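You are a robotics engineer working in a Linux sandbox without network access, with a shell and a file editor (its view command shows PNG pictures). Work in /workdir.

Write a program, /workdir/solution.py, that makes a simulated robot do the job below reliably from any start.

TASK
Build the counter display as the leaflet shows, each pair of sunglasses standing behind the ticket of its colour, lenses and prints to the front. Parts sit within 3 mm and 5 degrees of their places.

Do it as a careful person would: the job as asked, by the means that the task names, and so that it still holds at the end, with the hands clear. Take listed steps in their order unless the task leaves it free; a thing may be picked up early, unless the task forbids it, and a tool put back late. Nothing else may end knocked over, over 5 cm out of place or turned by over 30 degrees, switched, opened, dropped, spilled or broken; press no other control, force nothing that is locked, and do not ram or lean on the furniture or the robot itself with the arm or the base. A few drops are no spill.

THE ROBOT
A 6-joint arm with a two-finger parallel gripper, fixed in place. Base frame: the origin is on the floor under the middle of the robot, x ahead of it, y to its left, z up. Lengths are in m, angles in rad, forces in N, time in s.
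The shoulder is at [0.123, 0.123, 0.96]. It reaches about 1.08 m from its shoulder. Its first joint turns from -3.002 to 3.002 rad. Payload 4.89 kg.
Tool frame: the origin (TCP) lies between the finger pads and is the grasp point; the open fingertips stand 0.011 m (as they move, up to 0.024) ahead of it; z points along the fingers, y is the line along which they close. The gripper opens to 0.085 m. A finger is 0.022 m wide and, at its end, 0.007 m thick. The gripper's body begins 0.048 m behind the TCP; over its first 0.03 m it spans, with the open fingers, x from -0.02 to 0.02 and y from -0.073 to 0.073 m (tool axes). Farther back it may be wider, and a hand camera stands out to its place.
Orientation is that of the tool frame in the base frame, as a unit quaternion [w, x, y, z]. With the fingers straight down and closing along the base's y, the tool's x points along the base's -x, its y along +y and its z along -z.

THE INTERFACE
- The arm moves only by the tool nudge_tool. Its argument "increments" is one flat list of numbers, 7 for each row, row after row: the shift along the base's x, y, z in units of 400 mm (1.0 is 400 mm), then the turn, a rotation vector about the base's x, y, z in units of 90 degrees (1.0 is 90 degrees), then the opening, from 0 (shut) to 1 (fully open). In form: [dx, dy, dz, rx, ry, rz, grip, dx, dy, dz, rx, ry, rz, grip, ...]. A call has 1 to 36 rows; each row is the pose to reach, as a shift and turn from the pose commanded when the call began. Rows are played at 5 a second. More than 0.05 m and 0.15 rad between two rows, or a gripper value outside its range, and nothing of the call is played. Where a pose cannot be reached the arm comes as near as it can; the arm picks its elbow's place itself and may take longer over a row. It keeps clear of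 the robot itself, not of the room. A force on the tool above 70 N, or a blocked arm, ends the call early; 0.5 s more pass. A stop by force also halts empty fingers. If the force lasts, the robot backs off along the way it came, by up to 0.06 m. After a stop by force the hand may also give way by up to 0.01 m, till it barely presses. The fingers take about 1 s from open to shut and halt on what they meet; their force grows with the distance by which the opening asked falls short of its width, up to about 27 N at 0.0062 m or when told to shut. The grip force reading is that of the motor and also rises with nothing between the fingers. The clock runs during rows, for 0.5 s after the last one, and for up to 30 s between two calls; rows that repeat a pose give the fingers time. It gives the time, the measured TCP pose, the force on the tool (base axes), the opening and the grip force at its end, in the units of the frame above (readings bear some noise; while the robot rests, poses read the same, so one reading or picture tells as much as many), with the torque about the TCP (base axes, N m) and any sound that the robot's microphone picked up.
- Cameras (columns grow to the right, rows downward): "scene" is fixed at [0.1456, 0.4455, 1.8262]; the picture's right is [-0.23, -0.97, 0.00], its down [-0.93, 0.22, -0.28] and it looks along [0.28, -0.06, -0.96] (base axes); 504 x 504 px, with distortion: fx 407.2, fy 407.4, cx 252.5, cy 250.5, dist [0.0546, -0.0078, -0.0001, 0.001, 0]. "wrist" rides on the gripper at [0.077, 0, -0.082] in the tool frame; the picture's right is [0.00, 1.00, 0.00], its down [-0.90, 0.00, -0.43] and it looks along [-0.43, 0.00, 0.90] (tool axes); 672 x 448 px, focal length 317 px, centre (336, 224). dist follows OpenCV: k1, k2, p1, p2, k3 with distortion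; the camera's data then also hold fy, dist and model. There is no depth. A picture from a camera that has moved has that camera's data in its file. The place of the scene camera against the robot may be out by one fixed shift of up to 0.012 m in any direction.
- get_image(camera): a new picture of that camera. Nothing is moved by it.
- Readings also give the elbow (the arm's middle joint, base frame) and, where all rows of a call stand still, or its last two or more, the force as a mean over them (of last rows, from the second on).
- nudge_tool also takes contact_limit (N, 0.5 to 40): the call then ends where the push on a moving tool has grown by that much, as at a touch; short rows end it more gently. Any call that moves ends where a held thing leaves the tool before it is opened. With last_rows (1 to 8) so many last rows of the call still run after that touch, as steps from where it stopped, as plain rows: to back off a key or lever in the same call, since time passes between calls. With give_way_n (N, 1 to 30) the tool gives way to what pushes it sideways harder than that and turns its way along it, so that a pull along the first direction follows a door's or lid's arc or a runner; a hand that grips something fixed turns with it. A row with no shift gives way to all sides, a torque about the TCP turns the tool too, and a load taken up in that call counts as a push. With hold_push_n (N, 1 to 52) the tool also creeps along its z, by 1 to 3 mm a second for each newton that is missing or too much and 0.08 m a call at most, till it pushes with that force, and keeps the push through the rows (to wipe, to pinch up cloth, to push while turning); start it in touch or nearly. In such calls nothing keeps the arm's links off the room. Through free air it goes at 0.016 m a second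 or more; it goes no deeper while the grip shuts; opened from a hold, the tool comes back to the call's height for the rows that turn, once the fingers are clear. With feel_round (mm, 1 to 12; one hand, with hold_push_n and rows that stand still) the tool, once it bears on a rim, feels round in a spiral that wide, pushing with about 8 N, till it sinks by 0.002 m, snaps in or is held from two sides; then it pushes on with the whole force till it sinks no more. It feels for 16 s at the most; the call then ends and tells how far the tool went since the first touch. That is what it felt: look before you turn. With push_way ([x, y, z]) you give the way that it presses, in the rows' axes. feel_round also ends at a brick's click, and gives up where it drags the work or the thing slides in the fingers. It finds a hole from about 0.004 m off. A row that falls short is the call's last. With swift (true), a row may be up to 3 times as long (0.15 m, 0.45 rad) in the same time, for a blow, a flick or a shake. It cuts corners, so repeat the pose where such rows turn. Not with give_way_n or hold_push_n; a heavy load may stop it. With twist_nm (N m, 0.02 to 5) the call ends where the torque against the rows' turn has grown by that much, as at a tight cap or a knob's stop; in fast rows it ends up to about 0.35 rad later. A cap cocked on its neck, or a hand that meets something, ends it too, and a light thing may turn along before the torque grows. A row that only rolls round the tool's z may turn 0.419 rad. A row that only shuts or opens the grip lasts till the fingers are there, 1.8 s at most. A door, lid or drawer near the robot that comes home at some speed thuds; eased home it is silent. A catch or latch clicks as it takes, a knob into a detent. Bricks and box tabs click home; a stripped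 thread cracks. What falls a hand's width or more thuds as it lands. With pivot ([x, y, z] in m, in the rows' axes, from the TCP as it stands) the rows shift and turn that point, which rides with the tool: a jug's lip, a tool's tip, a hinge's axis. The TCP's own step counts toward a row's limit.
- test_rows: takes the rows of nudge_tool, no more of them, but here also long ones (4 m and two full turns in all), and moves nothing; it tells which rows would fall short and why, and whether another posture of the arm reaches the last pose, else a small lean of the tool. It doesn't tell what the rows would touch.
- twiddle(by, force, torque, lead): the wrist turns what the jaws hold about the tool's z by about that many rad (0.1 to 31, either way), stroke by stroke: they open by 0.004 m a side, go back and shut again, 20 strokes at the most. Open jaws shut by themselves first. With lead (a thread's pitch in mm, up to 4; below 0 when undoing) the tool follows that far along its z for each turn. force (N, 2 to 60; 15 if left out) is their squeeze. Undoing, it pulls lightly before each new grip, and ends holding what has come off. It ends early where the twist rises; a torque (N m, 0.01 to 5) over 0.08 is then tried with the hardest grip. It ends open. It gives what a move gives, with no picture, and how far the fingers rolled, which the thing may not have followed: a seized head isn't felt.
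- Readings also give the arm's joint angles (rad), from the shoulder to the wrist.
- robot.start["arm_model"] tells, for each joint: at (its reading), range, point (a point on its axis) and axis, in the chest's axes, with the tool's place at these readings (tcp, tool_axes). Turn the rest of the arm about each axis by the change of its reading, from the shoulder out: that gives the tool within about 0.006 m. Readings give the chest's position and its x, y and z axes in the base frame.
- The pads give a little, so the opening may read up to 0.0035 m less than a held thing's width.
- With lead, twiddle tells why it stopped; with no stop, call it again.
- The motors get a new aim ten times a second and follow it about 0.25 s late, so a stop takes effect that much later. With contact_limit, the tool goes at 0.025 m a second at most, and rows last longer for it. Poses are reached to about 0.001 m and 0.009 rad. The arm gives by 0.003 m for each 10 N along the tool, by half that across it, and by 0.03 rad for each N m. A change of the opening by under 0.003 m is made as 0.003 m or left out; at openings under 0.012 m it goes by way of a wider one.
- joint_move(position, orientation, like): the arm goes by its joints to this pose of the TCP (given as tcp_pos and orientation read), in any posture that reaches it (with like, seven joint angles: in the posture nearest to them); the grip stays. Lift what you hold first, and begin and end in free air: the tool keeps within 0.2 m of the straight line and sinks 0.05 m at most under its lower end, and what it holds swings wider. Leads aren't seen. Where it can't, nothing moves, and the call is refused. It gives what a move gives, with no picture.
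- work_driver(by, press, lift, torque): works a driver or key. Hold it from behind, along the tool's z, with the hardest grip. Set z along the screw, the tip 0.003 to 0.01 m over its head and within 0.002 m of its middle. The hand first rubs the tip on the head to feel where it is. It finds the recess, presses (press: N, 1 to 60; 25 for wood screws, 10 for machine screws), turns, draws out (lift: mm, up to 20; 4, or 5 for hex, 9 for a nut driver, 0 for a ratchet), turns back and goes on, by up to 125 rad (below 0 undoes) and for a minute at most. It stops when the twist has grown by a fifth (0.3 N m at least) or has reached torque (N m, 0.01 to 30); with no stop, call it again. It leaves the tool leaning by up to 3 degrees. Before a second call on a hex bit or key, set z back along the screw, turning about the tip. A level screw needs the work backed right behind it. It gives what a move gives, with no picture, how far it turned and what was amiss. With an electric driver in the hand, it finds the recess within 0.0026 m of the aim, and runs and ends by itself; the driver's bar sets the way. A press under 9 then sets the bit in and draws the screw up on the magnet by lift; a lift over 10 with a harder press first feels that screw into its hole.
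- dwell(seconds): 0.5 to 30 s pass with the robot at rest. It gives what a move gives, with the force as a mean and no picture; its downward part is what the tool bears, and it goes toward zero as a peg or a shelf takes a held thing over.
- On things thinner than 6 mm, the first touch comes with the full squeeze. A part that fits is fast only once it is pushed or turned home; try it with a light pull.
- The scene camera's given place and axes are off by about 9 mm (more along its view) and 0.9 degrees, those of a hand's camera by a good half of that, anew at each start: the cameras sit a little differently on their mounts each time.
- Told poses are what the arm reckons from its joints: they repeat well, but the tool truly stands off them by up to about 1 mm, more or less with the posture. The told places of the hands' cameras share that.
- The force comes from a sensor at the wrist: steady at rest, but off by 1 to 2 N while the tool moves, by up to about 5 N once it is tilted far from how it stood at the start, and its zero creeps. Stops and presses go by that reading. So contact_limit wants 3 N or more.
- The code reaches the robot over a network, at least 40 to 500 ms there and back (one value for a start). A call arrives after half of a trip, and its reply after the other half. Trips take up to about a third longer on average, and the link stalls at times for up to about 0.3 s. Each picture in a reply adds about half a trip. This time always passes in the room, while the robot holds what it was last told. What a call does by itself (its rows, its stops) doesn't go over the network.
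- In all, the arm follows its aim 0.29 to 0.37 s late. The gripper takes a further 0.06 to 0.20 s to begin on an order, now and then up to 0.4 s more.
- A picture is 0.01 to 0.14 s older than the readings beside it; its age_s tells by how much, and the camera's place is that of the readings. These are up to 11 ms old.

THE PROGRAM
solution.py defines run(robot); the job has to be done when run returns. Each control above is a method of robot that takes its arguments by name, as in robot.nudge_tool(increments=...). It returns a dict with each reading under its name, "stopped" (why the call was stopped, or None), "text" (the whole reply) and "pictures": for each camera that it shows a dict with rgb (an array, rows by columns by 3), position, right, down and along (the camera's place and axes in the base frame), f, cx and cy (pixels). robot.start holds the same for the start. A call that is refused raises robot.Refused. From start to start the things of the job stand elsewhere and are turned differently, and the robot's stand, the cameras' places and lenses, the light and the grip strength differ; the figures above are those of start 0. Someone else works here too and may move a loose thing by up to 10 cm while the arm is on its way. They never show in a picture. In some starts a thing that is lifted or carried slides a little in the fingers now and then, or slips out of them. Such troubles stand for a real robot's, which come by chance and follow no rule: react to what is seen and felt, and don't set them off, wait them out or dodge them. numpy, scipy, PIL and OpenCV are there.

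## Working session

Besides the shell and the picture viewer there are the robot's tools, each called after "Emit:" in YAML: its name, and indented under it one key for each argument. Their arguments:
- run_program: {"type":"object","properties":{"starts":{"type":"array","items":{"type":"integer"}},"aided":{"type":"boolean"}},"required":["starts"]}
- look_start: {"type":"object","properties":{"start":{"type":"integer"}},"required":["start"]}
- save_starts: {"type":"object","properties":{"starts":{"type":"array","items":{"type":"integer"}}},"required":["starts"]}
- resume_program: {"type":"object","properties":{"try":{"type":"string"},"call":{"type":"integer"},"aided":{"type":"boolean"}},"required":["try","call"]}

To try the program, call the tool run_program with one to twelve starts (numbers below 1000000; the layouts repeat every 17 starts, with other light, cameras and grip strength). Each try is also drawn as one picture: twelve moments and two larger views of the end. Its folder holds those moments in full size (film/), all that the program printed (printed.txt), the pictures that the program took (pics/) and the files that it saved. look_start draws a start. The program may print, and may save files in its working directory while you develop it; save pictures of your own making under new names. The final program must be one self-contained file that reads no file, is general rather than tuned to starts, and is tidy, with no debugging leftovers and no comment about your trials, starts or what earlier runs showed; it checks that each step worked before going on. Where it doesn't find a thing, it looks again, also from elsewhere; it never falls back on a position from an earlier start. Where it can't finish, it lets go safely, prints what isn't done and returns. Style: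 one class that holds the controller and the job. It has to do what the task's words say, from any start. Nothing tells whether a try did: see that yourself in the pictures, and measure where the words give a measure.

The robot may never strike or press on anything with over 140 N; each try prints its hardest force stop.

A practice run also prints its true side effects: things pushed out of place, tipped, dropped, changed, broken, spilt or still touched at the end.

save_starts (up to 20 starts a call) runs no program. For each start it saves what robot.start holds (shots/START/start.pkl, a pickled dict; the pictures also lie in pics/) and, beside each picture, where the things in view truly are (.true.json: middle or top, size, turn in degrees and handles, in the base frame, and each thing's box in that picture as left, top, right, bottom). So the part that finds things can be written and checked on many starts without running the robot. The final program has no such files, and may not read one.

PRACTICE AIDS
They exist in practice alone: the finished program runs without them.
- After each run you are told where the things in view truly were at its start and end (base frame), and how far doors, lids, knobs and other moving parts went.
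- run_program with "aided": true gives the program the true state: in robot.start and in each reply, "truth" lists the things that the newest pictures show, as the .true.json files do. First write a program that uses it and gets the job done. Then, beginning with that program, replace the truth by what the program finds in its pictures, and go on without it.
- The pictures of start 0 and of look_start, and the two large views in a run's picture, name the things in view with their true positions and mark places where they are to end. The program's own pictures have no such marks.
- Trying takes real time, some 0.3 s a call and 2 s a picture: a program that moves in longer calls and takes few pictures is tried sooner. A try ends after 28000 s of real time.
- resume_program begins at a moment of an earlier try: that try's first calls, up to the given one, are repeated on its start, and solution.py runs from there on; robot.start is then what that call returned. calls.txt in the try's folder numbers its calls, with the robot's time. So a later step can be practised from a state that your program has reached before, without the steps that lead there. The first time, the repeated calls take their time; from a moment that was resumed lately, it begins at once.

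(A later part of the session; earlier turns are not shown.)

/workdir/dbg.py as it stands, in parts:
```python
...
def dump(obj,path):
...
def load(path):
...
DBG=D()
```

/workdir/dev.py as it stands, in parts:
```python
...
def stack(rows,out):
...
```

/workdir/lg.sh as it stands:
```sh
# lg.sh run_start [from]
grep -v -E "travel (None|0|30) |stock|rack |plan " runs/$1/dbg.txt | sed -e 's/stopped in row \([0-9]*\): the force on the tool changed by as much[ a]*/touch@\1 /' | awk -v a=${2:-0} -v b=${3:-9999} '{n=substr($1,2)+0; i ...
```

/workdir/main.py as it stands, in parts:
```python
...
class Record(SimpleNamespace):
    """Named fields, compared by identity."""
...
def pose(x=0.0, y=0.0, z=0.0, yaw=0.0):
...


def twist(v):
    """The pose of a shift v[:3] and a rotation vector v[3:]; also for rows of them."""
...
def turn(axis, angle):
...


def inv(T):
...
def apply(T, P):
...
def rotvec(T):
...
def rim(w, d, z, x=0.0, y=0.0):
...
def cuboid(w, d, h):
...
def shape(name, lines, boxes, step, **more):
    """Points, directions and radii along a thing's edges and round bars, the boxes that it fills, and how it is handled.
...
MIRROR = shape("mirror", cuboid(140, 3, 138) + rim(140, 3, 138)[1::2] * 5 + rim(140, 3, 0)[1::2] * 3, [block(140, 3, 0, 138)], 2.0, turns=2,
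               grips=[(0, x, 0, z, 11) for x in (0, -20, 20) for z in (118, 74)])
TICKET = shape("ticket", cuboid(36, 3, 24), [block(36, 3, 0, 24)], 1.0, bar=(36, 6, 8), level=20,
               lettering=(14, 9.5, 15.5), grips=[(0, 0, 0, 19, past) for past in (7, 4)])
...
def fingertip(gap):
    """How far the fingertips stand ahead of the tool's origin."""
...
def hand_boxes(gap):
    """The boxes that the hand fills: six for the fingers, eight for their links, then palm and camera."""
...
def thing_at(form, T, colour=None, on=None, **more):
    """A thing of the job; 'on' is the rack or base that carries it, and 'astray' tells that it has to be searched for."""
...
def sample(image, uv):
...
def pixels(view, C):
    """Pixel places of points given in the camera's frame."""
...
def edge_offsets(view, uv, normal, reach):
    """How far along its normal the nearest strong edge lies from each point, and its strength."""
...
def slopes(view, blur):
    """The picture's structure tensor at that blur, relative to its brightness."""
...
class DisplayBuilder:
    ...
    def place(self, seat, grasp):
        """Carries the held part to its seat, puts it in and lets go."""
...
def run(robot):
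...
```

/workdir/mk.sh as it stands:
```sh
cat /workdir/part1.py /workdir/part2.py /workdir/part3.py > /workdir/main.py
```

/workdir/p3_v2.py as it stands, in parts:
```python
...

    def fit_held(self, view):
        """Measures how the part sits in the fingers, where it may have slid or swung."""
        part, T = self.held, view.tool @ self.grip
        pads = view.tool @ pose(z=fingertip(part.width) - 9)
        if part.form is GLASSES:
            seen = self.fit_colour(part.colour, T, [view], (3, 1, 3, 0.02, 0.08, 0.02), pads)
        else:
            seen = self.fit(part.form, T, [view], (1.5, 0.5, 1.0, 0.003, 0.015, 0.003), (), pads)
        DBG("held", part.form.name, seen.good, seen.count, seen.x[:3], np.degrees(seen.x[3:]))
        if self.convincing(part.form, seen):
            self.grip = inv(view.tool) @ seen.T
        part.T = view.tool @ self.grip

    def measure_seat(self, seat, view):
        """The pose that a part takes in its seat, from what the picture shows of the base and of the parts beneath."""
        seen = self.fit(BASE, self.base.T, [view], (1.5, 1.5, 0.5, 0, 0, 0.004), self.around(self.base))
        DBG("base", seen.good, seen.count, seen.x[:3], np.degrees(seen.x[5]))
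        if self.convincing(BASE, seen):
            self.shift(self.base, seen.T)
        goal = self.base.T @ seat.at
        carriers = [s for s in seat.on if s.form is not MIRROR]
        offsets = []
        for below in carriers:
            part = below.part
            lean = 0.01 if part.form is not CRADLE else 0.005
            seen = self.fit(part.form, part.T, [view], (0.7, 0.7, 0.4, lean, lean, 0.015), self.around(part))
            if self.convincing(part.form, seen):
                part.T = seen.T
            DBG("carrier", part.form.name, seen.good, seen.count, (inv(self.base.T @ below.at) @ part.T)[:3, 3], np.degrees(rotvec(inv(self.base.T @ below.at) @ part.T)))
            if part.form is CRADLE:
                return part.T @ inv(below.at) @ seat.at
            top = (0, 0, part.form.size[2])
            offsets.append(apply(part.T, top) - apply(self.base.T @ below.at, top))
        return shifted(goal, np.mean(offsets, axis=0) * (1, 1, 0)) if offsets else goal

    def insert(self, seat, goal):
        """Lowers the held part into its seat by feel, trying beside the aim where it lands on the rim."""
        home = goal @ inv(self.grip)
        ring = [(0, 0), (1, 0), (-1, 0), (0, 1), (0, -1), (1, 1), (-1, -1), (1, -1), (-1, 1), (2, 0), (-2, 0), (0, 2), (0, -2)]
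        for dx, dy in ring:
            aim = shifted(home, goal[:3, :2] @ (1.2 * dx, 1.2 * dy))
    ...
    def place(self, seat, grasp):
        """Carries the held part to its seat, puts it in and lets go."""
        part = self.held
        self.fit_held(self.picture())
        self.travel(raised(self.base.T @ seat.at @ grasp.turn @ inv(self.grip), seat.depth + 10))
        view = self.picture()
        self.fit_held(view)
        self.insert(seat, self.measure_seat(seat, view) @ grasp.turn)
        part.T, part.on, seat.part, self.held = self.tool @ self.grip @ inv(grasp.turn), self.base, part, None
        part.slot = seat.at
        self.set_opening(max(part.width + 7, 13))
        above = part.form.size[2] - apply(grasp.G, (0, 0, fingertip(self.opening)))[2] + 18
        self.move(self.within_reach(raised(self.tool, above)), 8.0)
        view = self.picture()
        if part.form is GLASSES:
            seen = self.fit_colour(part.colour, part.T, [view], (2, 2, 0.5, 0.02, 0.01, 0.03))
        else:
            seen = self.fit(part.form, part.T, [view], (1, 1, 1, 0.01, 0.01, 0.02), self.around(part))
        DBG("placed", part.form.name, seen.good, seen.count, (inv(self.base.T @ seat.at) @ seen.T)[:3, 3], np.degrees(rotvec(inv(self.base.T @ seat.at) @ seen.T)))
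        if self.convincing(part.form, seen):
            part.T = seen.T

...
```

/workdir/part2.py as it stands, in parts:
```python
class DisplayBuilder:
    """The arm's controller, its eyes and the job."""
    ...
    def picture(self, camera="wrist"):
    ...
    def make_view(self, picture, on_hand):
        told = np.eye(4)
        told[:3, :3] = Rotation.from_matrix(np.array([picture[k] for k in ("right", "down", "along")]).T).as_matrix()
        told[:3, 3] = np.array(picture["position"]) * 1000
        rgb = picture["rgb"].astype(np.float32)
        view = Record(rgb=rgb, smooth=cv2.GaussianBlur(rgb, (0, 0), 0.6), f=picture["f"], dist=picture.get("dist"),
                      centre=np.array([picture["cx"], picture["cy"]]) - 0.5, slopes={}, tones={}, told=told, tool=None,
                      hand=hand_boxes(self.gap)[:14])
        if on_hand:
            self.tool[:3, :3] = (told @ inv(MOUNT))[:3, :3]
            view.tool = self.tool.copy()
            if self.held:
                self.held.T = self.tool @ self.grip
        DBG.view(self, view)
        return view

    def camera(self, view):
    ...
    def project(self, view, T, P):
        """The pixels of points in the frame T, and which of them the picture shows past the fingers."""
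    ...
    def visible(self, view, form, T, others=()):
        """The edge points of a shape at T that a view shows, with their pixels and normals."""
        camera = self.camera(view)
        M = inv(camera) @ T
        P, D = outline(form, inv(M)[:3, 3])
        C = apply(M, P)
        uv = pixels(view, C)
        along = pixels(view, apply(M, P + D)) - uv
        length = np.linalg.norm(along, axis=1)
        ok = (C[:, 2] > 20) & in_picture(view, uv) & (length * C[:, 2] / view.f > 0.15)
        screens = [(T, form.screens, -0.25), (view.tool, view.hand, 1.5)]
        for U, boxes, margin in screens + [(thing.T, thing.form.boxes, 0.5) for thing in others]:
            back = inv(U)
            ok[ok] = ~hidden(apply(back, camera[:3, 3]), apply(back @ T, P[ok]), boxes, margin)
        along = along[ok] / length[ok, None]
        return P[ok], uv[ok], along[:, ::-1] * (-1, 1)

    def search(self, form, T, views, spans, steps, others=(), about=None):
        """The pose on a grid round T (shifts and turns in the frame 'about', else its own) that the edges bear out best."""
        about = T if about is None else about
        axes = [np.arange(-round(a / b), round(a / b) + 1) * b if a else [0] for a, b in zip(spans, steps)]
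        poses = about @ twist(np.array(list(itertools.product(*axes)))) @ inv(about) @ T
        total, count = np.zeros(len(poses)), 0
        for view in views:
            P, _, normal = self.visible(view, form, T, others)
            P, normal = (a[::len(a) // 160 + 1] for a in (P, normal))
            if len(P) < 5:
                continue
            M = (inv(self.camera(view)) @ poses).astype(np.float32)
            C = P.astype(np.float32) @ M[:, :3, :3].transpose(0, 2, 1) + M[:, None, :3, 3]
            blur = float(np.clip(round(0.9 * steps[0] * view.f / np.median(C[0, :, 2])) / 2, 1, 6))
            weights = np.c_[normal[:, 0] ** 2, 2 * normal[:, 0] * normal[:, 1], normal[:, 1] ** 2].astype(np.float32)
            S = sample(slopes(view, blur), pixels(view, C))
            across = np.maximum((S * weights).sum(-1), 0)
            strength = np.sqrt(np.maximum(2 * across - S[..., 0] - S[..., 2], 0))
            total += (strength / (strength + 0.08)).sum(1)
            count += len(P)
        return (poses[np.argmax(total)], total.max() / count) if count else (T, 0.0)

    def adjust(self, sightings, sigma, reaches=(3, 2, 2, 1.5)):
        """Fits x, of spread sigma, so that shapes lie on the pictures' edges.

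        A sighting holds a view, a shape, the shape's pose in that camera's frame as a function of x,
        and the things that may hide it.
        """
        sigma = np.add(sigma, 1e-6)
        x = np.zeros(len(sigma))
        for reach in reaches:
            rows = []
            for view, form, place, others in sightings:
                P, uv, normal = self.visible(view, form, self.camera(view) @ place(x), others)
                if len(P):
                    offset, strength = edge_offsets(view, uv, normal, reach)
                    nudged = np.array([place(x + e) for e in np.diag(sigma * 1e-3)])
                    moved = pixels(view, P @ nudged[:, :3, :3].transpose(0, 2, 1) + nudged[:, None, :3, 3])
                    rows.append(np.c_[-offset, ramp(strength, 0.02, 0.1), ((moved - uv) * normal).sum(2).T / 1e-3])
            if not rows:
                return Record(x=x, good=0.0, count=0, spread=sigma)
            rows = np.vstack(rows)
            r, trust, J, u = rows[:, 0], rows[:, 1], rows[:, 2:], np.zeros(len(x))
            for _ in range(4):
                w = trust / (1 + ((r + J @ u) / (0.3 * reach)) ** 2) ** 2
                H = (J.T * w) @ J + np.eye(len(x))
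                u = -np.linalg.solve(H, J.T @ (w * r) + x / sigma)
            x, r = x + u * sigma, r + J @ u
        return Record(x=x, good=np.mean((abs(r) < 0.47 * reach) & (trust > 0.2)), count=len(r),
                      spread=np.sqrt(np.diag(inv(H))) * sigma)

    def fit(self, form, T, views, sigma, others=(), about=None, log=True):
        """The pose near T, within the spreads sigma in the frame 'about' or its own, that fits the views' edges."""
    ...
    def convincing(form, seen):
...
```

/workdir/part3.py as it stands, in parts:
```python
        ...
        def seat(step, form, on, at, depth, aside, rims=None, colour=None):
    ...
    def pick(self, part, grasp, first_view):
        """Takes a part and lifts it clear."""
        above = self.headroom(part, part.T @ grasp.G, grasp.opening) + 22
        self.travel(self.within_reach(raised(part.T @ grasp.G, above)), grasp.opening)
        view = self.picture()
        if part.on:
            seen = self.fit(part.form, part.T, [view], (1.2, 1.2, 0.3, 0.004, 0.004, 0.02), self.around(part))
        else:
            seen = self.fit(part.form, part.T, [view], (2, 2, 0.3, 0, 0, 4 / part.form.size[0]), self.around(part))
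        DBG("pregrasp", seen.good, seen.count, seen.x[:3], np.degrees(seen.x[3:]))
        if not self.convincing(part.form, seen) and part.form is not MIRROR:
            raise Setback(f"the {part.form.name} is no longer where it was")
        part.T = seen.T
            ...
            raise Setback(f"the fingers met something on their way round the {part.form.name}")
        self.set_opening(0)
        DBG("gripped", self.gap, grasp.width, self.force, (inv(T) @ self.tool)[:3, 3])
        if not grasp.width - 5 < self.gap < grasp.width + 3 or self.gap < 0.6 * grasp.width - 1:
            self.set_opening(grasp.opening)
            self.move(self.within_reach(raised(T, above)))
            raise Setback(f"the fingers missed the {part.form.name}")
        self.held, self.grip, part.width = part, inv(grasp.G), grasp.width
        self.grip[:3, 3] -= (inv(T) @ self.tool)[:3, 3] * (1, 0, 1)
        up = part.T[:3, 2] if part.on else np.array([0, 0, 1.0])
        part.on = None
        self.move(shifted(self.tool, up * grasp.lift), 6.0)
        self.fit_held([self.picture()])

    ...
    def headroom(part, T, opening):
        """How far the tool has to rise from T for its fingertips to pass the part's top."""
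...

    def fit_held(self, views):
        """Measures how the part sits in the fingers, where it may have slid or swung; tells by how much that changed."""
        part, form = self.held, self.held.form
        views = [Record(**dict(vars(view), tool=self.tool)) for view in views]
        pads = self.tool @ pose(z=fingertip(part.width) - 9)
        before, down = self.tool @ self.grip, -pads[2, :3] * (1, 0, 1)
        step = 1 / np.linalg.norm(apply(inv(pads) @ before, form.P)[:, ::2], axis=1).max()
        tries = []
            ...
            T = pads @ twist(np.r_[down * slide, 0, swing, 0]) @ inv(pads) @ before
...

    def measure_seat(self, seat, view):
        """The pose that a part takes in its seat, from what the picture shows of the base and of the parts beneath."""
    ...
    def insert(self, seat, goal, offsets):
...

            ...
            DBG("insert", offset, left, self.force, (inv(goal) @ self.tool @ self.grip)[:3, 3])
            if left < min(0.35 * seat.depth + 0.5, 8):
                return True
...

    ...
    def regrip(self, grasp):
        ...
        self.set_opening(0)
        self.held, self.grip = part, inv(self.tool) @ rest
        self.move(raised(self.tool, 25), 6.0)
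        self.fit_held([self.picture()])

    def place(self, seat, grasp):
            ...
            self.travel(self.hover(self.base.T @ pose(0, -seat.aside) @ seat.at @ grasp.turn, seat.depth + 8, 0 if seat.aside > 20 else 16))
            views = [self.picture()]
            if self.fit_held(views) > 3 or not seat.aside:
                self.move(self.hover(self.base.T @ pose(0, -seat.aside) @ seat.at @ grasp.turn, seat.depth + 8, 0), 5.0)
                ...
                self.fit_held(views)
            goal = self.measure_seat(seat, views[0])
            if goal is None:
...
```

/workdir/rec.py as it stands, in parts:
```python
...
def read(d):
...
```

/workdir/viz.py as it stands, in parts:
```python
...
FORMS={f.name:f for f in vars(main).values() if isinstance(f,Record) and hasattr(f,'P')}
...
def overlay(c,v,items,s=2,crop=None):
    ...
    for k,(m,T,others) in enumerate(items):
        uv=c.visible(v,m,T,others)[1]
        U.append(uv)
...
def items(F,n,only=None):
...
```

```bash
cd /workdir && sh lg.sh 011_start36 40 66; for s in 41 42; do echo; sh lg.sh 011_start$s | grep -E "held|=====" | head -16; done; python3 viz.py 40 1.5 1 84: 86: && cp v/a.png v/b.png && python3 viz.py 36 1.5 1 93: 95: && python3 -c "
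import cv2,numpy as np
a,b=cv2.imread('v/a.png'),cv2.imread('v/b.png');cv2.imwrite('v/a.png',np.hstack([b[:,150:860],a[:,150:860]]))"
```

```text
#43 spare 12.8
#43 ===== upright None [-75.0 74.0 6.00]
#45 grasp upright (3.50 [0.00 0.00 158.3] 0.00 42.0)
#47 pregrasp 0.77 222 [-0.59 -0.51 -0.05] [0.15 0.22 0.09]
#50 gripped 19.9 20.0 [0.40 0.20 0.30] [0.45 -0.22 0.47]
#52 held upright (0.45 0.73 238 [0.21 0.25 -0.27] -0.16) (0.52 0.81 236 [-0.68 0.24 0.02] -1.75) SLID
#55 held upright (0.48 0.74 236 [0.45 0.15 -0.35] 1.43) (0.59 0.85 238 [0.59 0.14 1.52] 1.15) SLID
#57 held upright (0.57 0.77 238 [0.11 0.08 -0.09] -0.03) (0.57 0.77 238 [0.11 0.08 -0.09] -0.03) 
#57 base 0.90 330 [-0.16 -0.19 0.15] 0.03
#60   move touch@22 [0.24 0.71 6.41] gap 19.9 F [0.40 0.20 0.40] ()
#60 insert (0 0) 0.41 [0.40 0.20 0.40] [-0.02 0.86 0.41]
#61 held upright (0.56 0.81 238 [0.33 0.02 -0.60] -1.31) (0.56 0.80 238 [-0.59 -0.02 0.22] -1.05) 
#64 placed upright 0.67 264 [0.36 0.99 -1.03] [0.37 -0.20 -0.04]
#64 ===== upright None [75.0 74.0 6.00]
#66 grasp upright (3.50 [0.00 1.72 158.2] 8.00 42.0)

#49 ===== upright None [-75.0 74.0 6.00]
#58 held upright (0.54 0.86 232 [0.18 0.24 -0.42] -0.31) (0.54 0.87 232 [1.11 0.27 -1.45] -0.62) 
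#60 held upright (0.68 0.88 232 [0.12 -0.04 -0.11] 0.00) (0.68 0.81 232 [-0.64 -0.07 0.72] 0.27) 
#62 held upright (0.66 0.87 232 [-0.03 -0.03 0.03] 0.02) (0.66 0.87 232 [-0.03 -0.03 0.03] 0.02) 
#66 held upright (0.55 0.69 232 [0.09 -0.07 -0.02] -0.14) (0.63 0.91 242 [-0.36 -0.04 -0.05] -1.62) SLID
#69 ===== upright None [75.0 74.0 6.00]
#78 held upright (0.65 0.88 234 [0.51 0.05 -0.44] 0.29) (0.65 0.88 234 [-0.32 0.03 0.39] 0.63) 
#80 held upright (0.66 0.94 234 [0.06 -0.13 -0.07] -0.01) (0.67 0.94 234 [-0.90 -0.19 0.89] 0.38) 
#82 held upright (0.61 0.94 234 [0.02 -0.05 -0.02] -0.02) (0.62 0.91 234 [-1.03 -0.08 1.06] 0.40) 
#86 held upright (0.53 0.82 234 [-0.02 0.06 -0.28] 0.01) (0.60 0.85 234 [0.72 0.11 -1.76] -1.99) SLID
#89 ===== mirror None [0.00 74.0 22.0]
#98 held mirror (0.42 0.54 272 [0.09 -0.34 0.25] -0.25) (0.63 0.60 150 [2.75 0.19 -2.56] 12.6) SLID
#100 held mirror (0.55 0.59 152 [-0.21 -0.00 0.14] -0.20) (0.62 0.47 74 [-6.76 -0.01 -5.31] 19.7) 
#102 held mirror (0.49 0.64 158 [-0.45 -0.01 0.19] -0.17) (0.63 0.58 72 [-6.20 0.01 -7.09] 20.4) SLID
#109 held mirror (0.59 0.47 72 [0.20 -0.03 -0.10] 0.02) (0.63 0.51 126 [10.1 0.11 13.1] -13.8) 
#111 held mirror (0.65 0.68 72 [0.11 -0.01 -0.05] 0.08) (0.66 0.62 76 [-3.19 -0.03 -1.37] -2.58) 

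#35 ===== upright None [-75.0 74.0 6.00]
#44 held upright (0.56 0.91 247 [0.37 -0.21 -0.14] -0.14) (0.56 0.92 249 [1.74 -0.41 -1.85] -0.59) 
#46 held upright (0.65 0.86 249 [0.00 0.01 -0.01] 0.00) (0.65 0.86 249 [0.00 0.01 -0.01] 0.00) 
#48 held upright (0.62 0.89 247 [-0.05 -0.07 0.04] 0.03) (0.62 0.87 247 [-0.34 -0.03 0.37] 0.12) 
#52 held upright (0.56 0.82 247 [-0.03 0.14 0.03] 0.01) (0.63 0.83 250 [-1.24 0.42 0.99] -0.84) SLID
#55 ===== upright None [75.0 74.0 6.00]
#64 held upright (0.57 0.91 246 [-0.16 0.01 0.31] -0.09) (0.58 0.92 246 [0.28 -0.02 -0.19] -0.29) 
#66 held upright (0.66 0.97 244 [-0.18 0.03 -0.05] -0.70) (0.67 0.99 244 [-1.16 0.15 1.02] -0.27) 
#68 held upright (0.67 0.92 244 [0.18 -0.01 -0.20] -0.10) (0.67 0.92 244 [0.18 -0.01 -0.20] -0.10) 
#72 held upright (0.53 0.77 244 [0.07 -0.01 -0.07] -0.11) (0.61 0.85 237 [-3.36 0.02 -7.54] -0.93) SLID
#75 ===== mirror None [0.00 74.0 22.0]
#84 held mirror (0.38 0.78 167 [-0.68 -0.34 -0.23] 0.28) (0.45 0.65 175 [3.72 -0.32 -2.09] -8.65) SLID
#87 held mirror (0.58 0.84 170 [0.02 -0.33 -0.00] 0.78) (0.57 0.83 172 [-0.74 -0.21 2.00] 1.98) 
#89 held mirror (0.61 0.88 169 [-0.33 -0.19 -0.16] 0.77) (0.61 0.87 172 [0.38 -0.25 -0.99] -0.49) 
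#96 held mirror (0.60 0.83 170 [0.09 0.02 -0.08] 0.39) (0.61 0.82 176 [3.02 -0.10 -1.39] -4.83) 
#98 held mirror (0.62 0.91 170 [-0.15 -0.13 -0.23] 0.44) (0.65 0.94 170 [0.20 -0.21 -1.25] -0.12) SLID
```

View /workdir/v/a.png

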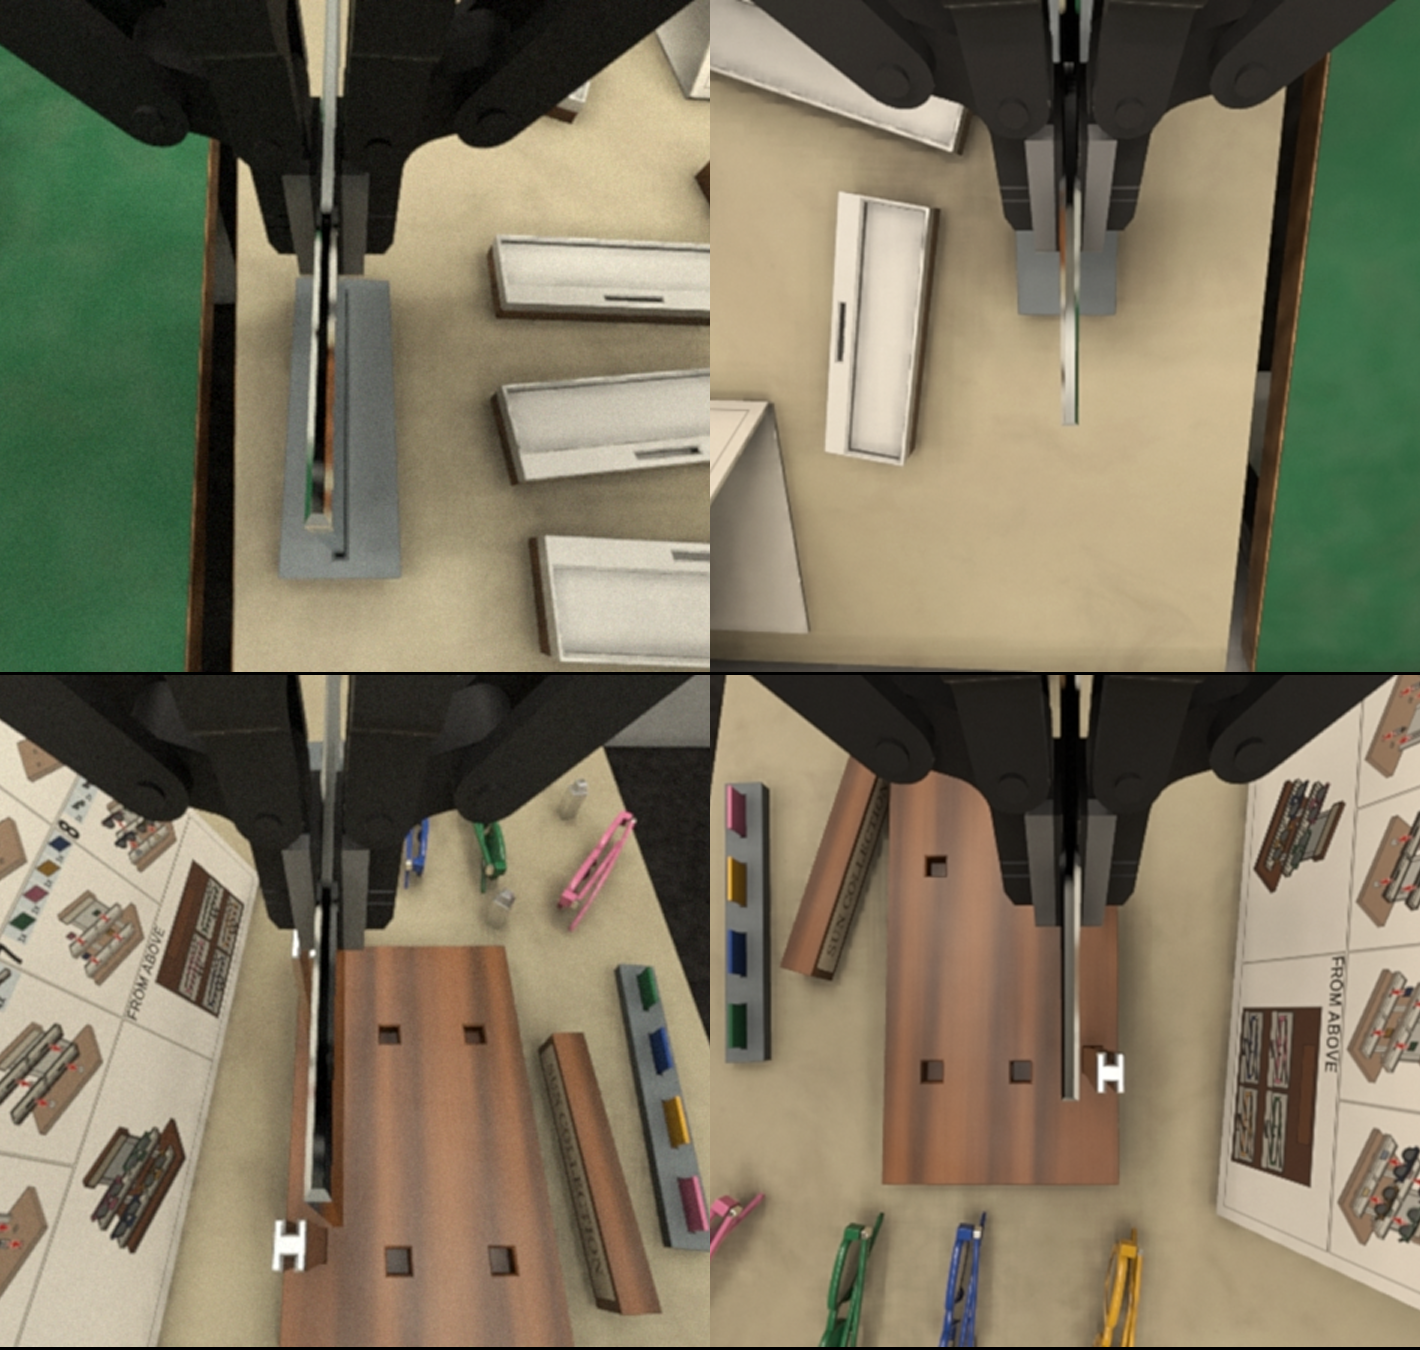

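```bash
cd /workdir
cat > hset.py <<'E'
# data set of in-hand pictures: (run, n, form name, grip, width, view)
from viz import *
import dbg
out=[]
for d in sys.argv[1:]:
    d='runs/'+d;c,V,F,L=load(d,set());gap=85;held={};k=0;force=0
    for n,(name,kw,res) in enumerate(L[1:],1):
        if name!='get_image':
            gap=res['finger_gap']*1000;shut=kw.get('increments',[1])[-1]==0
            if not shut:k+=1
        elif shut and gap>1 and kw['camera']=='wrist': held[n]=(k,gap)
    c,V,F,L=load(d,set(held));first={}
    for n,(k,gap) in held.items():
        fs=[f for f in F if f['n']==n and f['form'] not in('base','mouth') and not f['others']]
        if not fs or fs[0]['form'] not in FORMS: continue
        f=fs[0];v=V[n]
        if k not in first: first[k]=inv(v.tool)@f['T']
        out.append(dict(run=d,n=n,k=k,form=f['form'],grip=first[k],width=gap,eye=c.eye,rgb=v.rgb.astype(np.uint8),view={a:b for a,b in vars(v).items() if a not in('rgb','smooth')}))
pickle.dump(out,open('hset.pkl','wb'));print(len(out),[(o['n'],o['form'][:4]) for o in out])
E
python3 hset.py 007_start23
```

```text
34 [(44, 'upri'), (47, 'upri'), (61, 'upri'), (64, 'upri'), (78, 'mirr'), (80, 'mirr'), (97, 'head'), (100, 'head'), (114, 'tall'), (116, 'tall'), (130, 'tall'), (132, 'tall'), (146, 'shor'), (148, 'shor'), (162, 'shor'), (164, 'shor'), (178, 'crad'), (180, 'crad'), (200, 'crad'), (202, 'crad'), (216, 'crad'), (218, 'crad'), (232, 'crad'), (235, 'crad'), (251, 'tick'), (253, 'tick'), (269, 'tick'), (271, 'tick'), (287, 'tick'), (289, 'tick'), (305, 'tick'), (307, 'tick'), (321, 'sung'), (323, 'sung')]
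```

```bash
cd /workdir && python3 - <<'E'
s=open('part2.py').read()
def sub(a,b,new):
    global s
    i=s.index(a);j=s.index(b,i);s=s[:i]+new+s[j:]
s=s.replace('''        along = along[ok] / length[ok, None]
        return P[ok], uv[ok], along[:, ::-1] * (-1, 1)''','''        return Record(P=P[ok], uv=uv[ok], normal=along[ok, ::-1] * (-1, 1) / length[ok, None], length=length[ok])''')
sub('    def search(','    def adjust(','''    def search(self, form, T, views, spans, steps, others=(), about=None, probes=()):
        """The pose on a grid round T (shifts and turns in the frame 'about', else its own) that the edges bear out best.

        With probes, which are such shifts and turns, the edges that they would move count most.
        """
        about = T if about is None else about
        axes = [np.arange(-round(a / b), round(a / b) + 1) * b if a else [0] for a, b in zip(spans, steps)]
        poses = about @ twist(np.array(list(itertools.product(*axes)))) @ inv(about) @ T
        total, count = np.zeros(len(poses)), 0
        for view in views:
            edges = self.visible(view, form, T, others)
            if len(edges.P) < 5:
                continue
            worth = np.ones(len(edges.P))
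            if len(probes):
                moved = [self.project(view, about @ twist(probe) @ inv(about) @ T, edges.P)[0] - edges.uv for probe in probes]
                worth = edges.length * np.clip(abs((moved * edges.normal).sum(-1)).max(0) / 2, 0.1, 1)
            P, normal, worth = (a[::len(a) // 160 + 1] for a in (edges.P, edges.normal, worth))
            M = (inv(self.camera(view)) @ poses).astype(np.float32)
            C = P.astype(np.float32) @ M[:, :3, :3].transpose(0, 2, 1) + M[:, None, :3, 3]
            blur = float(np.clip(round(0.9 * steps[0] * view.f / np.median(C[0, :, 2])) / 2, 1, 6))
            weights = np.c_[normal[:, 0] ** 2, 2 * normal[:, 0] * normal[:, 1], normal[:, 1] ** 2].astype(np.float32)
            S = sample(slopes(view, blur), pixels(view, C))
            across = np.maximum((S * weights).sum(-1), 0)
            strength = np.sqrt(np.maximum(2 * across - S[..., 0] - S[..., 2], 0))
            total += (strength / (strength + 0.08)) @ worth
            count += worth.sum()
        return (poses[np.argmax(total)], total.max() / count) if count else (T, 0.0)

''')
s=s.replace('''                P, uv, normal = self.visible(view, form, self.camera(view) @ place(x), others)
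                if len(P):
                    offset, strength = edge_offsets(view, uv, normal, reach)''','''                edges = self.visible(view, form, self.camera(view) @ place(x), others)
                if len(edges.P):
                    offset, strength = edge_offsets(view, edges.uv, edges.normal, reach)''').replace("moved = pixels(view, P @ nudged[:, :3, :3].transpose(0, 2, 1) + nudged[:, None, :3, 3])","moved = pixels(view, edges.P @ nudged[:, :3, :3].transpose(0, 2, 1) + nudged[:, None, :3, 3]) - edges.uv").replace("((moved - uv) * normal).sum(2).T / 1e-3","(moved * edges.normal).sum(2).T / 1e-3")
open('part2.py','w').write(s)
s=open('viz.py').read().replace("c.visible(v,m,T,others)[1]","c.visible(v,m,T,others).uv");open('viz.py','w').write(s)
E
sh mk.sh; cat > h3.py <<'E'
from viz import *
import time
H=pickle.load(open('hset.pkl','rb'))
c=DisplayBuilder.__new__(DisplayBuilder)
def mkview(o):
    rgb=o['rgb'].astype(np.float32);return Record(**dict(o['view'],slopes={},tones={}),rgb=rgb,smooth=cv2.GaussianBlur(rgb,(0,0),.6))
def est(form,v,grip,width):
    views=[v];before=v.tool@grip
    pads=v.tool@pose(z=fingertip(width)-9);pads=pads@turn('y',np.arctan2(-pads[2,0],-pads[2,2]))
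    step=1/np.linalg.norm(apply(inv(pads)@before,form.P)[:,::2],axis=1).max()
    probes=[(0,0,3,0,0,0),(0,0,0,0,3*step,0)];tries=[]
    for slide,swing,wide in [(0,0,0)]+list(itertools.product((-6,0,6,12,18),(-.3,-.15,0,.15,.3),[1])):
        T=pads@twist((0,0,slide,0,swing,0))@inv(pads)@before
        T=c.search(form,T,views,wide*np.array((2,0,3,0,.075,0)),(1,1,1,1,1.2*step,1),(),pads,probes)[0]
        seen=c.fit(form,T,views,(.7,.5,1,.003,.015,.003),(),pads)
        ch=inv(pads)@seen.T@inv(before)@pads;seen.change=np.r_[ch[:3,3],np.degrees(rotvec(ch))[1]]
        seen.score=c.search(form,seen.T,views,(0,)*6,(1,)*6,(),pads,probes)[1]
        seen.worth=seen.score-.01*abs(seen.change[0])-.003*abs(seen.change[3])
        seen.far=np.linalg.norm(apply(seen.T,form.P)-apply(tries[0].T if tries else seen.T,form.P),axis=1).max()
        tries.append(seen)
    return tries,pads
if __name__=='__main__':
  for o in H:
    c.eye=o['eye'];v=mkview(o);form=FORMS[o['form']];t=time.time()
    tries,pads=est(form,v,o['grip'],o['width']);b=max([t for t in tries if t.far>4],key=lambda t:t.worth)
    line='%d %s stay %.2f other %.2f %s'%(o['n'],o['form'][:5],tries[0].worth,b.worth,b.change[[0,2,3]].round(1))
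    for s,r in ((7,0),(12,.1)):
        g=inv(v.tool)@pads@inv(twist((0,0,s,0,r,0)))@inv(pads)@v.tool@o['grip']
        t2,_=est(form,v,g,o['width']);b=max(t2,key=lambda t:t.worth)
        line+=' | stay %.2f best %.2f err %.1f'%(t2[0].worth,b.worth,np.linalg.norm(apply(b.T,form.P)-apply(tries[0].T,form.P),axis=1).max())
    print(line)
E
time python3 h3.py
```

```text
44 uprig stay 0.68 other 0.56 [ 0.8  3.2 10.1] | stay 0.30 best 0.69 err 1.1 | stay 0.35 best 0.67 err 0.8
47 uprig stay 0.59 other 0.48 [-2.6  3.2  2.5] | stay 0.37 best 0.59 err 0.3 | stay 0.24 best 0.59 err 2.1
61 uprig stay 0.38 other 0.36 [-0.1  4.1 10.5] | stay 0.23 best 0.40 err 2.6 | stay 0.16 best 0.35 err 14.4
64 uprig stay 0.51 other 0.42 [ 2.8 -1.9 -2.6] | stay 0.30 best 0.54 err 2.0 | stay 0.17 best 0.52 err 2.1
78 mirro stay 0.74 other 0.76 [0.1 3.1 1.6] | stay 0.73 best 0.76 err 3.1 | stay 0.42 best 0.73 err 4.6
80 mirro stay 0.59 other 0.72 [-1.4 15.1  1.9] | stay 0.59 best 0.71 err 17.1 | stay 0.70 best 0.78 err 6.4
97 heade stay 0.65 other 0.60 [ 0.4 -2.8 -2.5] | stay 0.28 best 0.65 err 1.3 | stay 0.41 best 0.63 err 0.4
100 heade stay 0.69 other 0.64 [ 1.4 -1.9 -3. ] | stay 0.23 best 0.67 err 2.0 | stay 0.40 best 0.67 err 0.4
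114 tall  stay 0.45 other 0.39 [-0.9  1.6 13. ] | stay 0.23 best 0.45 err 1.0 | stay 0.13 best 0.43 err 1.3
116 tall  stay 0.63 other 0.51 [0.2 1.4 4.6] | stay 0.22 best 0.62 err 0.0 | stay 0.07 best 0.59 err 1.3
130 tall  stay 0.65 other 0.53 [-1.6  2.8  4.4] | stay 0.22 best 0.65 err 2.1 | stay 0.10 best 0.65 err 3.1
132 tall  stay 0.63 other 0.55 [0.8 0.5 4.1] | stay 0.21 best 0.62 err 1.0 | stay 0.12 best 0.59 err 1.7
146 short stay 0.52 other 0.49 [ 1.5 -3.1 -3.9] | stay 0.08 best 0.54 err 2.0 | stay 0.20 best 0.54 err 2.4
148 short stay 0.72 other 0.64 [ 0.9  0.6 10.7] | stay 0.13 best 0.72 err 3.3 | stay 0.26 best 0.72 err 3.0
162 short stay 0.49 other 0.47 [ 1.8 -3.  -2.8] | stay 0.10 best 0.49 err 3.6 | stay 0.11 best 0.49 err 2.3
164 short stay 0.73 other 0.68 [-0.7  2.4 13.9] | stay 0.14 best 0.73 err 3.4 | stay 0.25 best 0.73 err 2.1
178 cradl stay 0.60 other 0.57 [-0.2 -2.1 -2.5] | stay 0.35 best 0.60 err 0.1 | stay 0.23 best 0.59 err 0.1
180 cradl stay 0.66 other 0.60 [0.2 2.2 2.1] | stay 0.38 best 0.66 err 0.1 | stay 0.29 best 0.64 err 0.0
200 cradl stay 0.63 other 0.55 [0.1 1.8 1.7] | stay 0.34 best 0.63 err 0.1 | stay 0.25 best 0.62 err 0.3
202 cradl stay 0.67 other 0.63 [0.2 2.  1.7] | stay 0.42 best 0.67 err 0.0 | stay 0.28 best 0.66 err 0.2
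216 cradl stay 0.63 other 0.48 [-1.5  2.5 -1.7] | stay 0.17 best 0.63 err 0.2 | stay 0.25 best 0.62 err 0.2
218 cradl stay 0.54 other 0.44 [0.1 1.6 3.2] | stay 0.24 best 0.54 err 0.1 | stay 0.29 best 0.54 err 0.4
232 cradl stay 0.57 other 0.38 [-0.5  2.6  3.5] | stay 0.17 best 0.57 err 0.0 | stay 0.08 best 0.55 err 0.0
235 cradl stay 0.60 other 0.42 [ 0.9 -2.7 -3.7] | stay 0.16 best 0.60 err 0.0 | stay 0.09 best 0.58 err 0.1
251 ticke stay 0.55 other 0.52 [ 2.1 -3.8 -2.2] | stay 0.26 best 0.55 err 0.0 | stay 0.29 best 0.55 err 26.5
253 ticke stay 0.49 other 0.60 [  0.8  18.8 -12.8] | stay 0.28 best 0.58 err 16.1 | stay 0.40 best 0.60 err 14.9
269 ticke stay 0.68 other 0.67 [ 2.3 -4.1 -1.8] | stay 0.34 best 0.68 err 2.2 | stay 0.35 best 0.69 err 17.3
271 ticke stay 0.59 other 0.62 [  0.6  19.7 -12.2] | stay 0.32 best 0.61 err 18.2 | stay 0.30 best 0.61 err 17.3
287 ticke stay 0.55 other 0.61 [ 0.6 -8.7 21.9] | stay 0.34 best 0.58 err 17.2 | stay 0.33 best 0.68 err 15.5
289 ticke stay 0.49 other 0.57 [  2.8  15.1 -14.5] | stay 0.29 best 0.57 err 16.2 | stay 0.26 best 0.61 err 17.3
305 ticke stay 0.50 other 0.49 [ 2.3 -4.2 -2.1] | stay 0.26 best 0.49 err 5.5 | stay 0.26 best 0.49 err 6.6
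307 ticke stay 0.40 other 0.55 [ 0.5  2.9 13.4] | stay 0.30 best 0.57 err 13.9 | stay 0.32 best 0.56 err 14.4
321 sungl stay 0.53 other 0.65 [-0.2 -0.9 -4.3] | stay 0.49 best 0.66 err 5.5 | stay 0.38 best 0.65 err 6.8
323 sungl stay 0.46 other 0.62 [-1.6  1.3 -5.9] | stay 0.48 best 0.60 err 7.0 | stay 0.43 best 0.61 err 9.0
real	0m34.056s
user	0m38.280s
sys	0m0.143s
```

```bash
cd /workdir && cat > h4.py <<'E'
from h3 import *
ims=[]
for o in H:
    if o['form']!='ticket': continue
    c.eye=o['eye'];v=mkview(o);T=v.tool@o['grip']
    im=overlay(c,v,[(TICKET,T,[])],4);u=c.project(v,T,[(0,0,12)])[0][0];h,w=im.shape[:2];x,y=int(w-u[0]*4),int(h-u[1]*4)
    ims.append(im[max(y-380,0):y+280,x-80:x+80])
stack([ims],'v/a.png')
E
python3 h4.py
```

```text
(no output)
```

View /workdir/v/a.png

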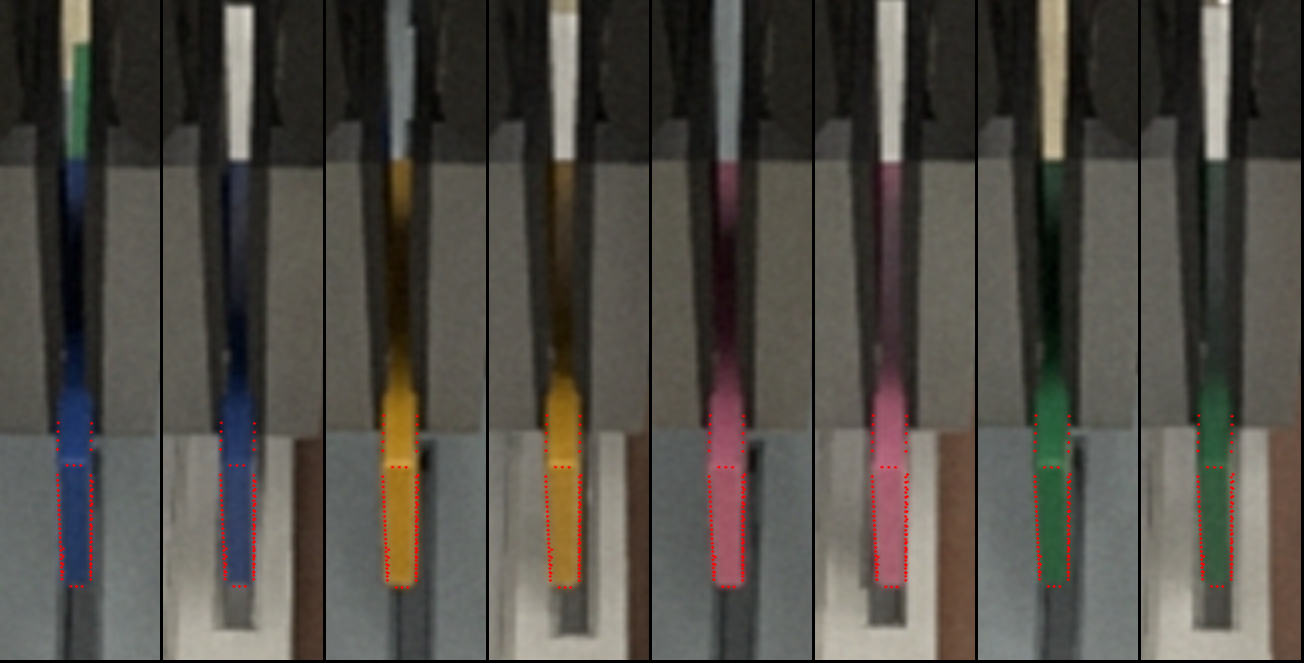

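```bash
cd /workdir && python3 - <<'E'
s=open('part3.py').read()
def sub(a,b,new):
    global s
    i=s.index(a);j=s.index(b,i);s=s[:i]+new+s[j:]
sub('    def fit_held','    def measure_seat','''    def fit_held(self, view):
        """Measures how the part sits in the fingers, where it may have slid down or swung; tells how far it went."""
        part, form = self.held, self.held.form
        before, anchor = self.tool @ self.grip, self.tool @ part.anchor
        pads = self.tool @ pose(z=fingertip(part.width) - 9)
        pads = pads @ turn("y", np.arctan2(-pads[2, 0], -pads[2, 2]))
        points = apply(inv(pads) @ anchor, form.P)
        step = 1 / np.linalg.norm(points[:, ::2], axis=1).max()
        probes = [(0, 0, 3, 0, 0, 0), (0, 0, 0, 0, 3 * step, 0)]

        def settle(T):
            seen = self.fit(form, T, [view], (0.7, 0.5, 1.0, 0.003, 0.015, 0.003), (), pads, False)
            change = inv(pads) @ seen.T @ inv(anchor) @ pads
            seen.change = np.r_[change[:3, 3], rotvec(change)]
            seen.worth = (self.search(form, seen.T, [view], (0,) * 6, (1,) * 6, (), pads, probes)[1]
                          - 0.01 * abs(seen.change[0]) - 0.17 * abs(seen.change[4]))
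            return seen

        seen = settle(anchor)
        if form is MIRROR:
            seen = self.fit(form, anchor, [view], (0.3, 0.5, 0.1, 0.003, 0.001, 0.003), (), pads, False)
            DBG("held mirror", seen.good, seen.x[:3], np.degrees(seen.x[3:]))
        else:
            middle = apply(inv(pads) @ anchor, form.boxes[0].mean(0))
            hanging = np.clip(-np.arctan2(middle[0], max(middle[2], 8)), -0.7, 0.7)
            slides = np.arange(-6, min(20, self.headroom(part, self.tool, part.width)), 6)
            swings = 0.15 * np.arange(round(min(hanging, 0) / 0.15) - 1, round(max(hanging, 0) / 0.15) + 2)
            moved = max((settle(self.search(form, pads @ twist((0, 0, slide, 0, swing, 0)) @ inv(pads) @ anchor, [view],
                                            (2, 0, 3, 0, 0.075, 0), (1, 1, 1, 1, 1.2 * step, 1), (), pads, probes)[0])
                         for slide in slides for swing in swings), key=lambda t: t.worth)
            slid = moved.worth > seen.worth + 0.1 and self.convincing(form, moved)
            DBG("held", form.name, *[(t.worth, t.good, t.count, t.change[:3], np.degrees(t.change[4])) for t in (seen, moved)], "SLID" * int(slid))
            if slid:
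                seen, part.anchor = moved, inv(self.tool) @ moved.T
        DBG.fit(self, form, seen, [view], ())
        if self.convincing(form, seen):
            self.grip = inv(self.tool) @ seen.T
        part.T = self.tool @ self.grip
        return np.linalg.norm(apply(part.T, form.P) - apply(before, form.P), axis=1).max()

''')
s=s.replace("self.fit_held([self.picture()])","self.fit_held(self.picture())").replace("views = [self.picture()]","view = self.picture()").replace("self.fit_held(views)","self.fit_held(view)").replace("self.measure_seat(seat, views[0])","self.measure_seat(seat, view)")
s=s.replace('''* (1, 0, 1)
        up = part''','''* (1, 0, 1)
        part.anchor = self.grip
        self.fit_held(self.picture())
        up = part''')
s=s.replace('''        self.held, self.grip = part, inv(self.tool) @ rest
''','''        self.held, self.grip = part, inv(self.tool) @ rest
        part.anchor = self.grip
''')
s=s.replace("if left < min(0.35 * seat.depth + 0.5, 8):","if left < (25 if seat.form is MIRROR else 0.35 * seat.depth + 0.5):")
open('part3.py','w').write(s)
s=open('part2.py').read()
s=s.replace("hand=hand_boxes(self.gap)[:14])","hand=hand_boxes(self.gap + 2 * bool(self.held))[:14])")
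open('part2.py','w').write(s)
s=open('part1.py').read()
s=s.replace('TICKET = shape("ticket", cuboid(36, 3, 24),','TICKET = shape("ticket", cuboid(36, 3, 24) + (rim(36, 3, 24)[1::2] + rim(36, 3, 0)[1::2]) * 2,')
open('part1.py','w').write(s)
E
sh mk.sh; cat > h5.py <<'E'
from h3 import *
import dbg;dbg.DBG.echo=True
for o in H:
    if o['form'] not in('ticket',) or o['n']>275: continue
    c.eye=o['eye'];v=mkview(o);v.hand=hand_boxes(o['width']+2)[:14];c.tool=v.tool
    for s in (0,5):
        c.grip=pose(z=-s)@o['grip'];c.held=thing_at(FORMS[o['form']],c.tool@c.grip,anchor=c.grip,width=3);c.fit_held(v)
E
python3 h5.py
```

```text
#0 held ticket (0.53 1.00 94 [-0.19 -0.00 0.16] -0.63) (0.53 1.00 94 [-0.19 -0.00 0.16] -0.63) 
#0 held ticket (0.13 0.81 94 [-0.00 -0.03 0.24] -0.08) (0.53 1.00 94 [-0.25 0.00 5.16] -0.63) SLID
#0 held ticket (0.50 0.91 94 [-0.64 0.18 0.24] 0.61) (0.51 0.91 95 [-1.01 0.18 0.62] 1.28) 
#0 held ticket (0.11 0.63 93 [0.08 0.19 0.19] 0.07) (0.51 0.89 95 [-0.87 0.18 5.60] 1.35) SLID
#0 held ticket (0.65 1.00 96 [-0.00 -0.00 0.01] -0.19) (0.65 0.97 94 [-0.93 0.02 1.61] 0.07) 
#0 held ticket (0.17 0.85 93 [0.15 -0.06 -0.19] -0.17) (0.65 0.97 94 [-0.91 0.02 6.62] 0.07) SLID
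#0 held ticket (0.58 1.00 96 [-0.00 -0.02 0.03] -0.25) (0.57 0.97 95 [-0.99 0.01 1.76] 0.09) 
#0 held ticket (0.19 0.86 94 [0.29 -0.04 0.37] -0.13) (0.57 0.97 95 [-0.98 0.01 6.76] 0.08) SLID
```

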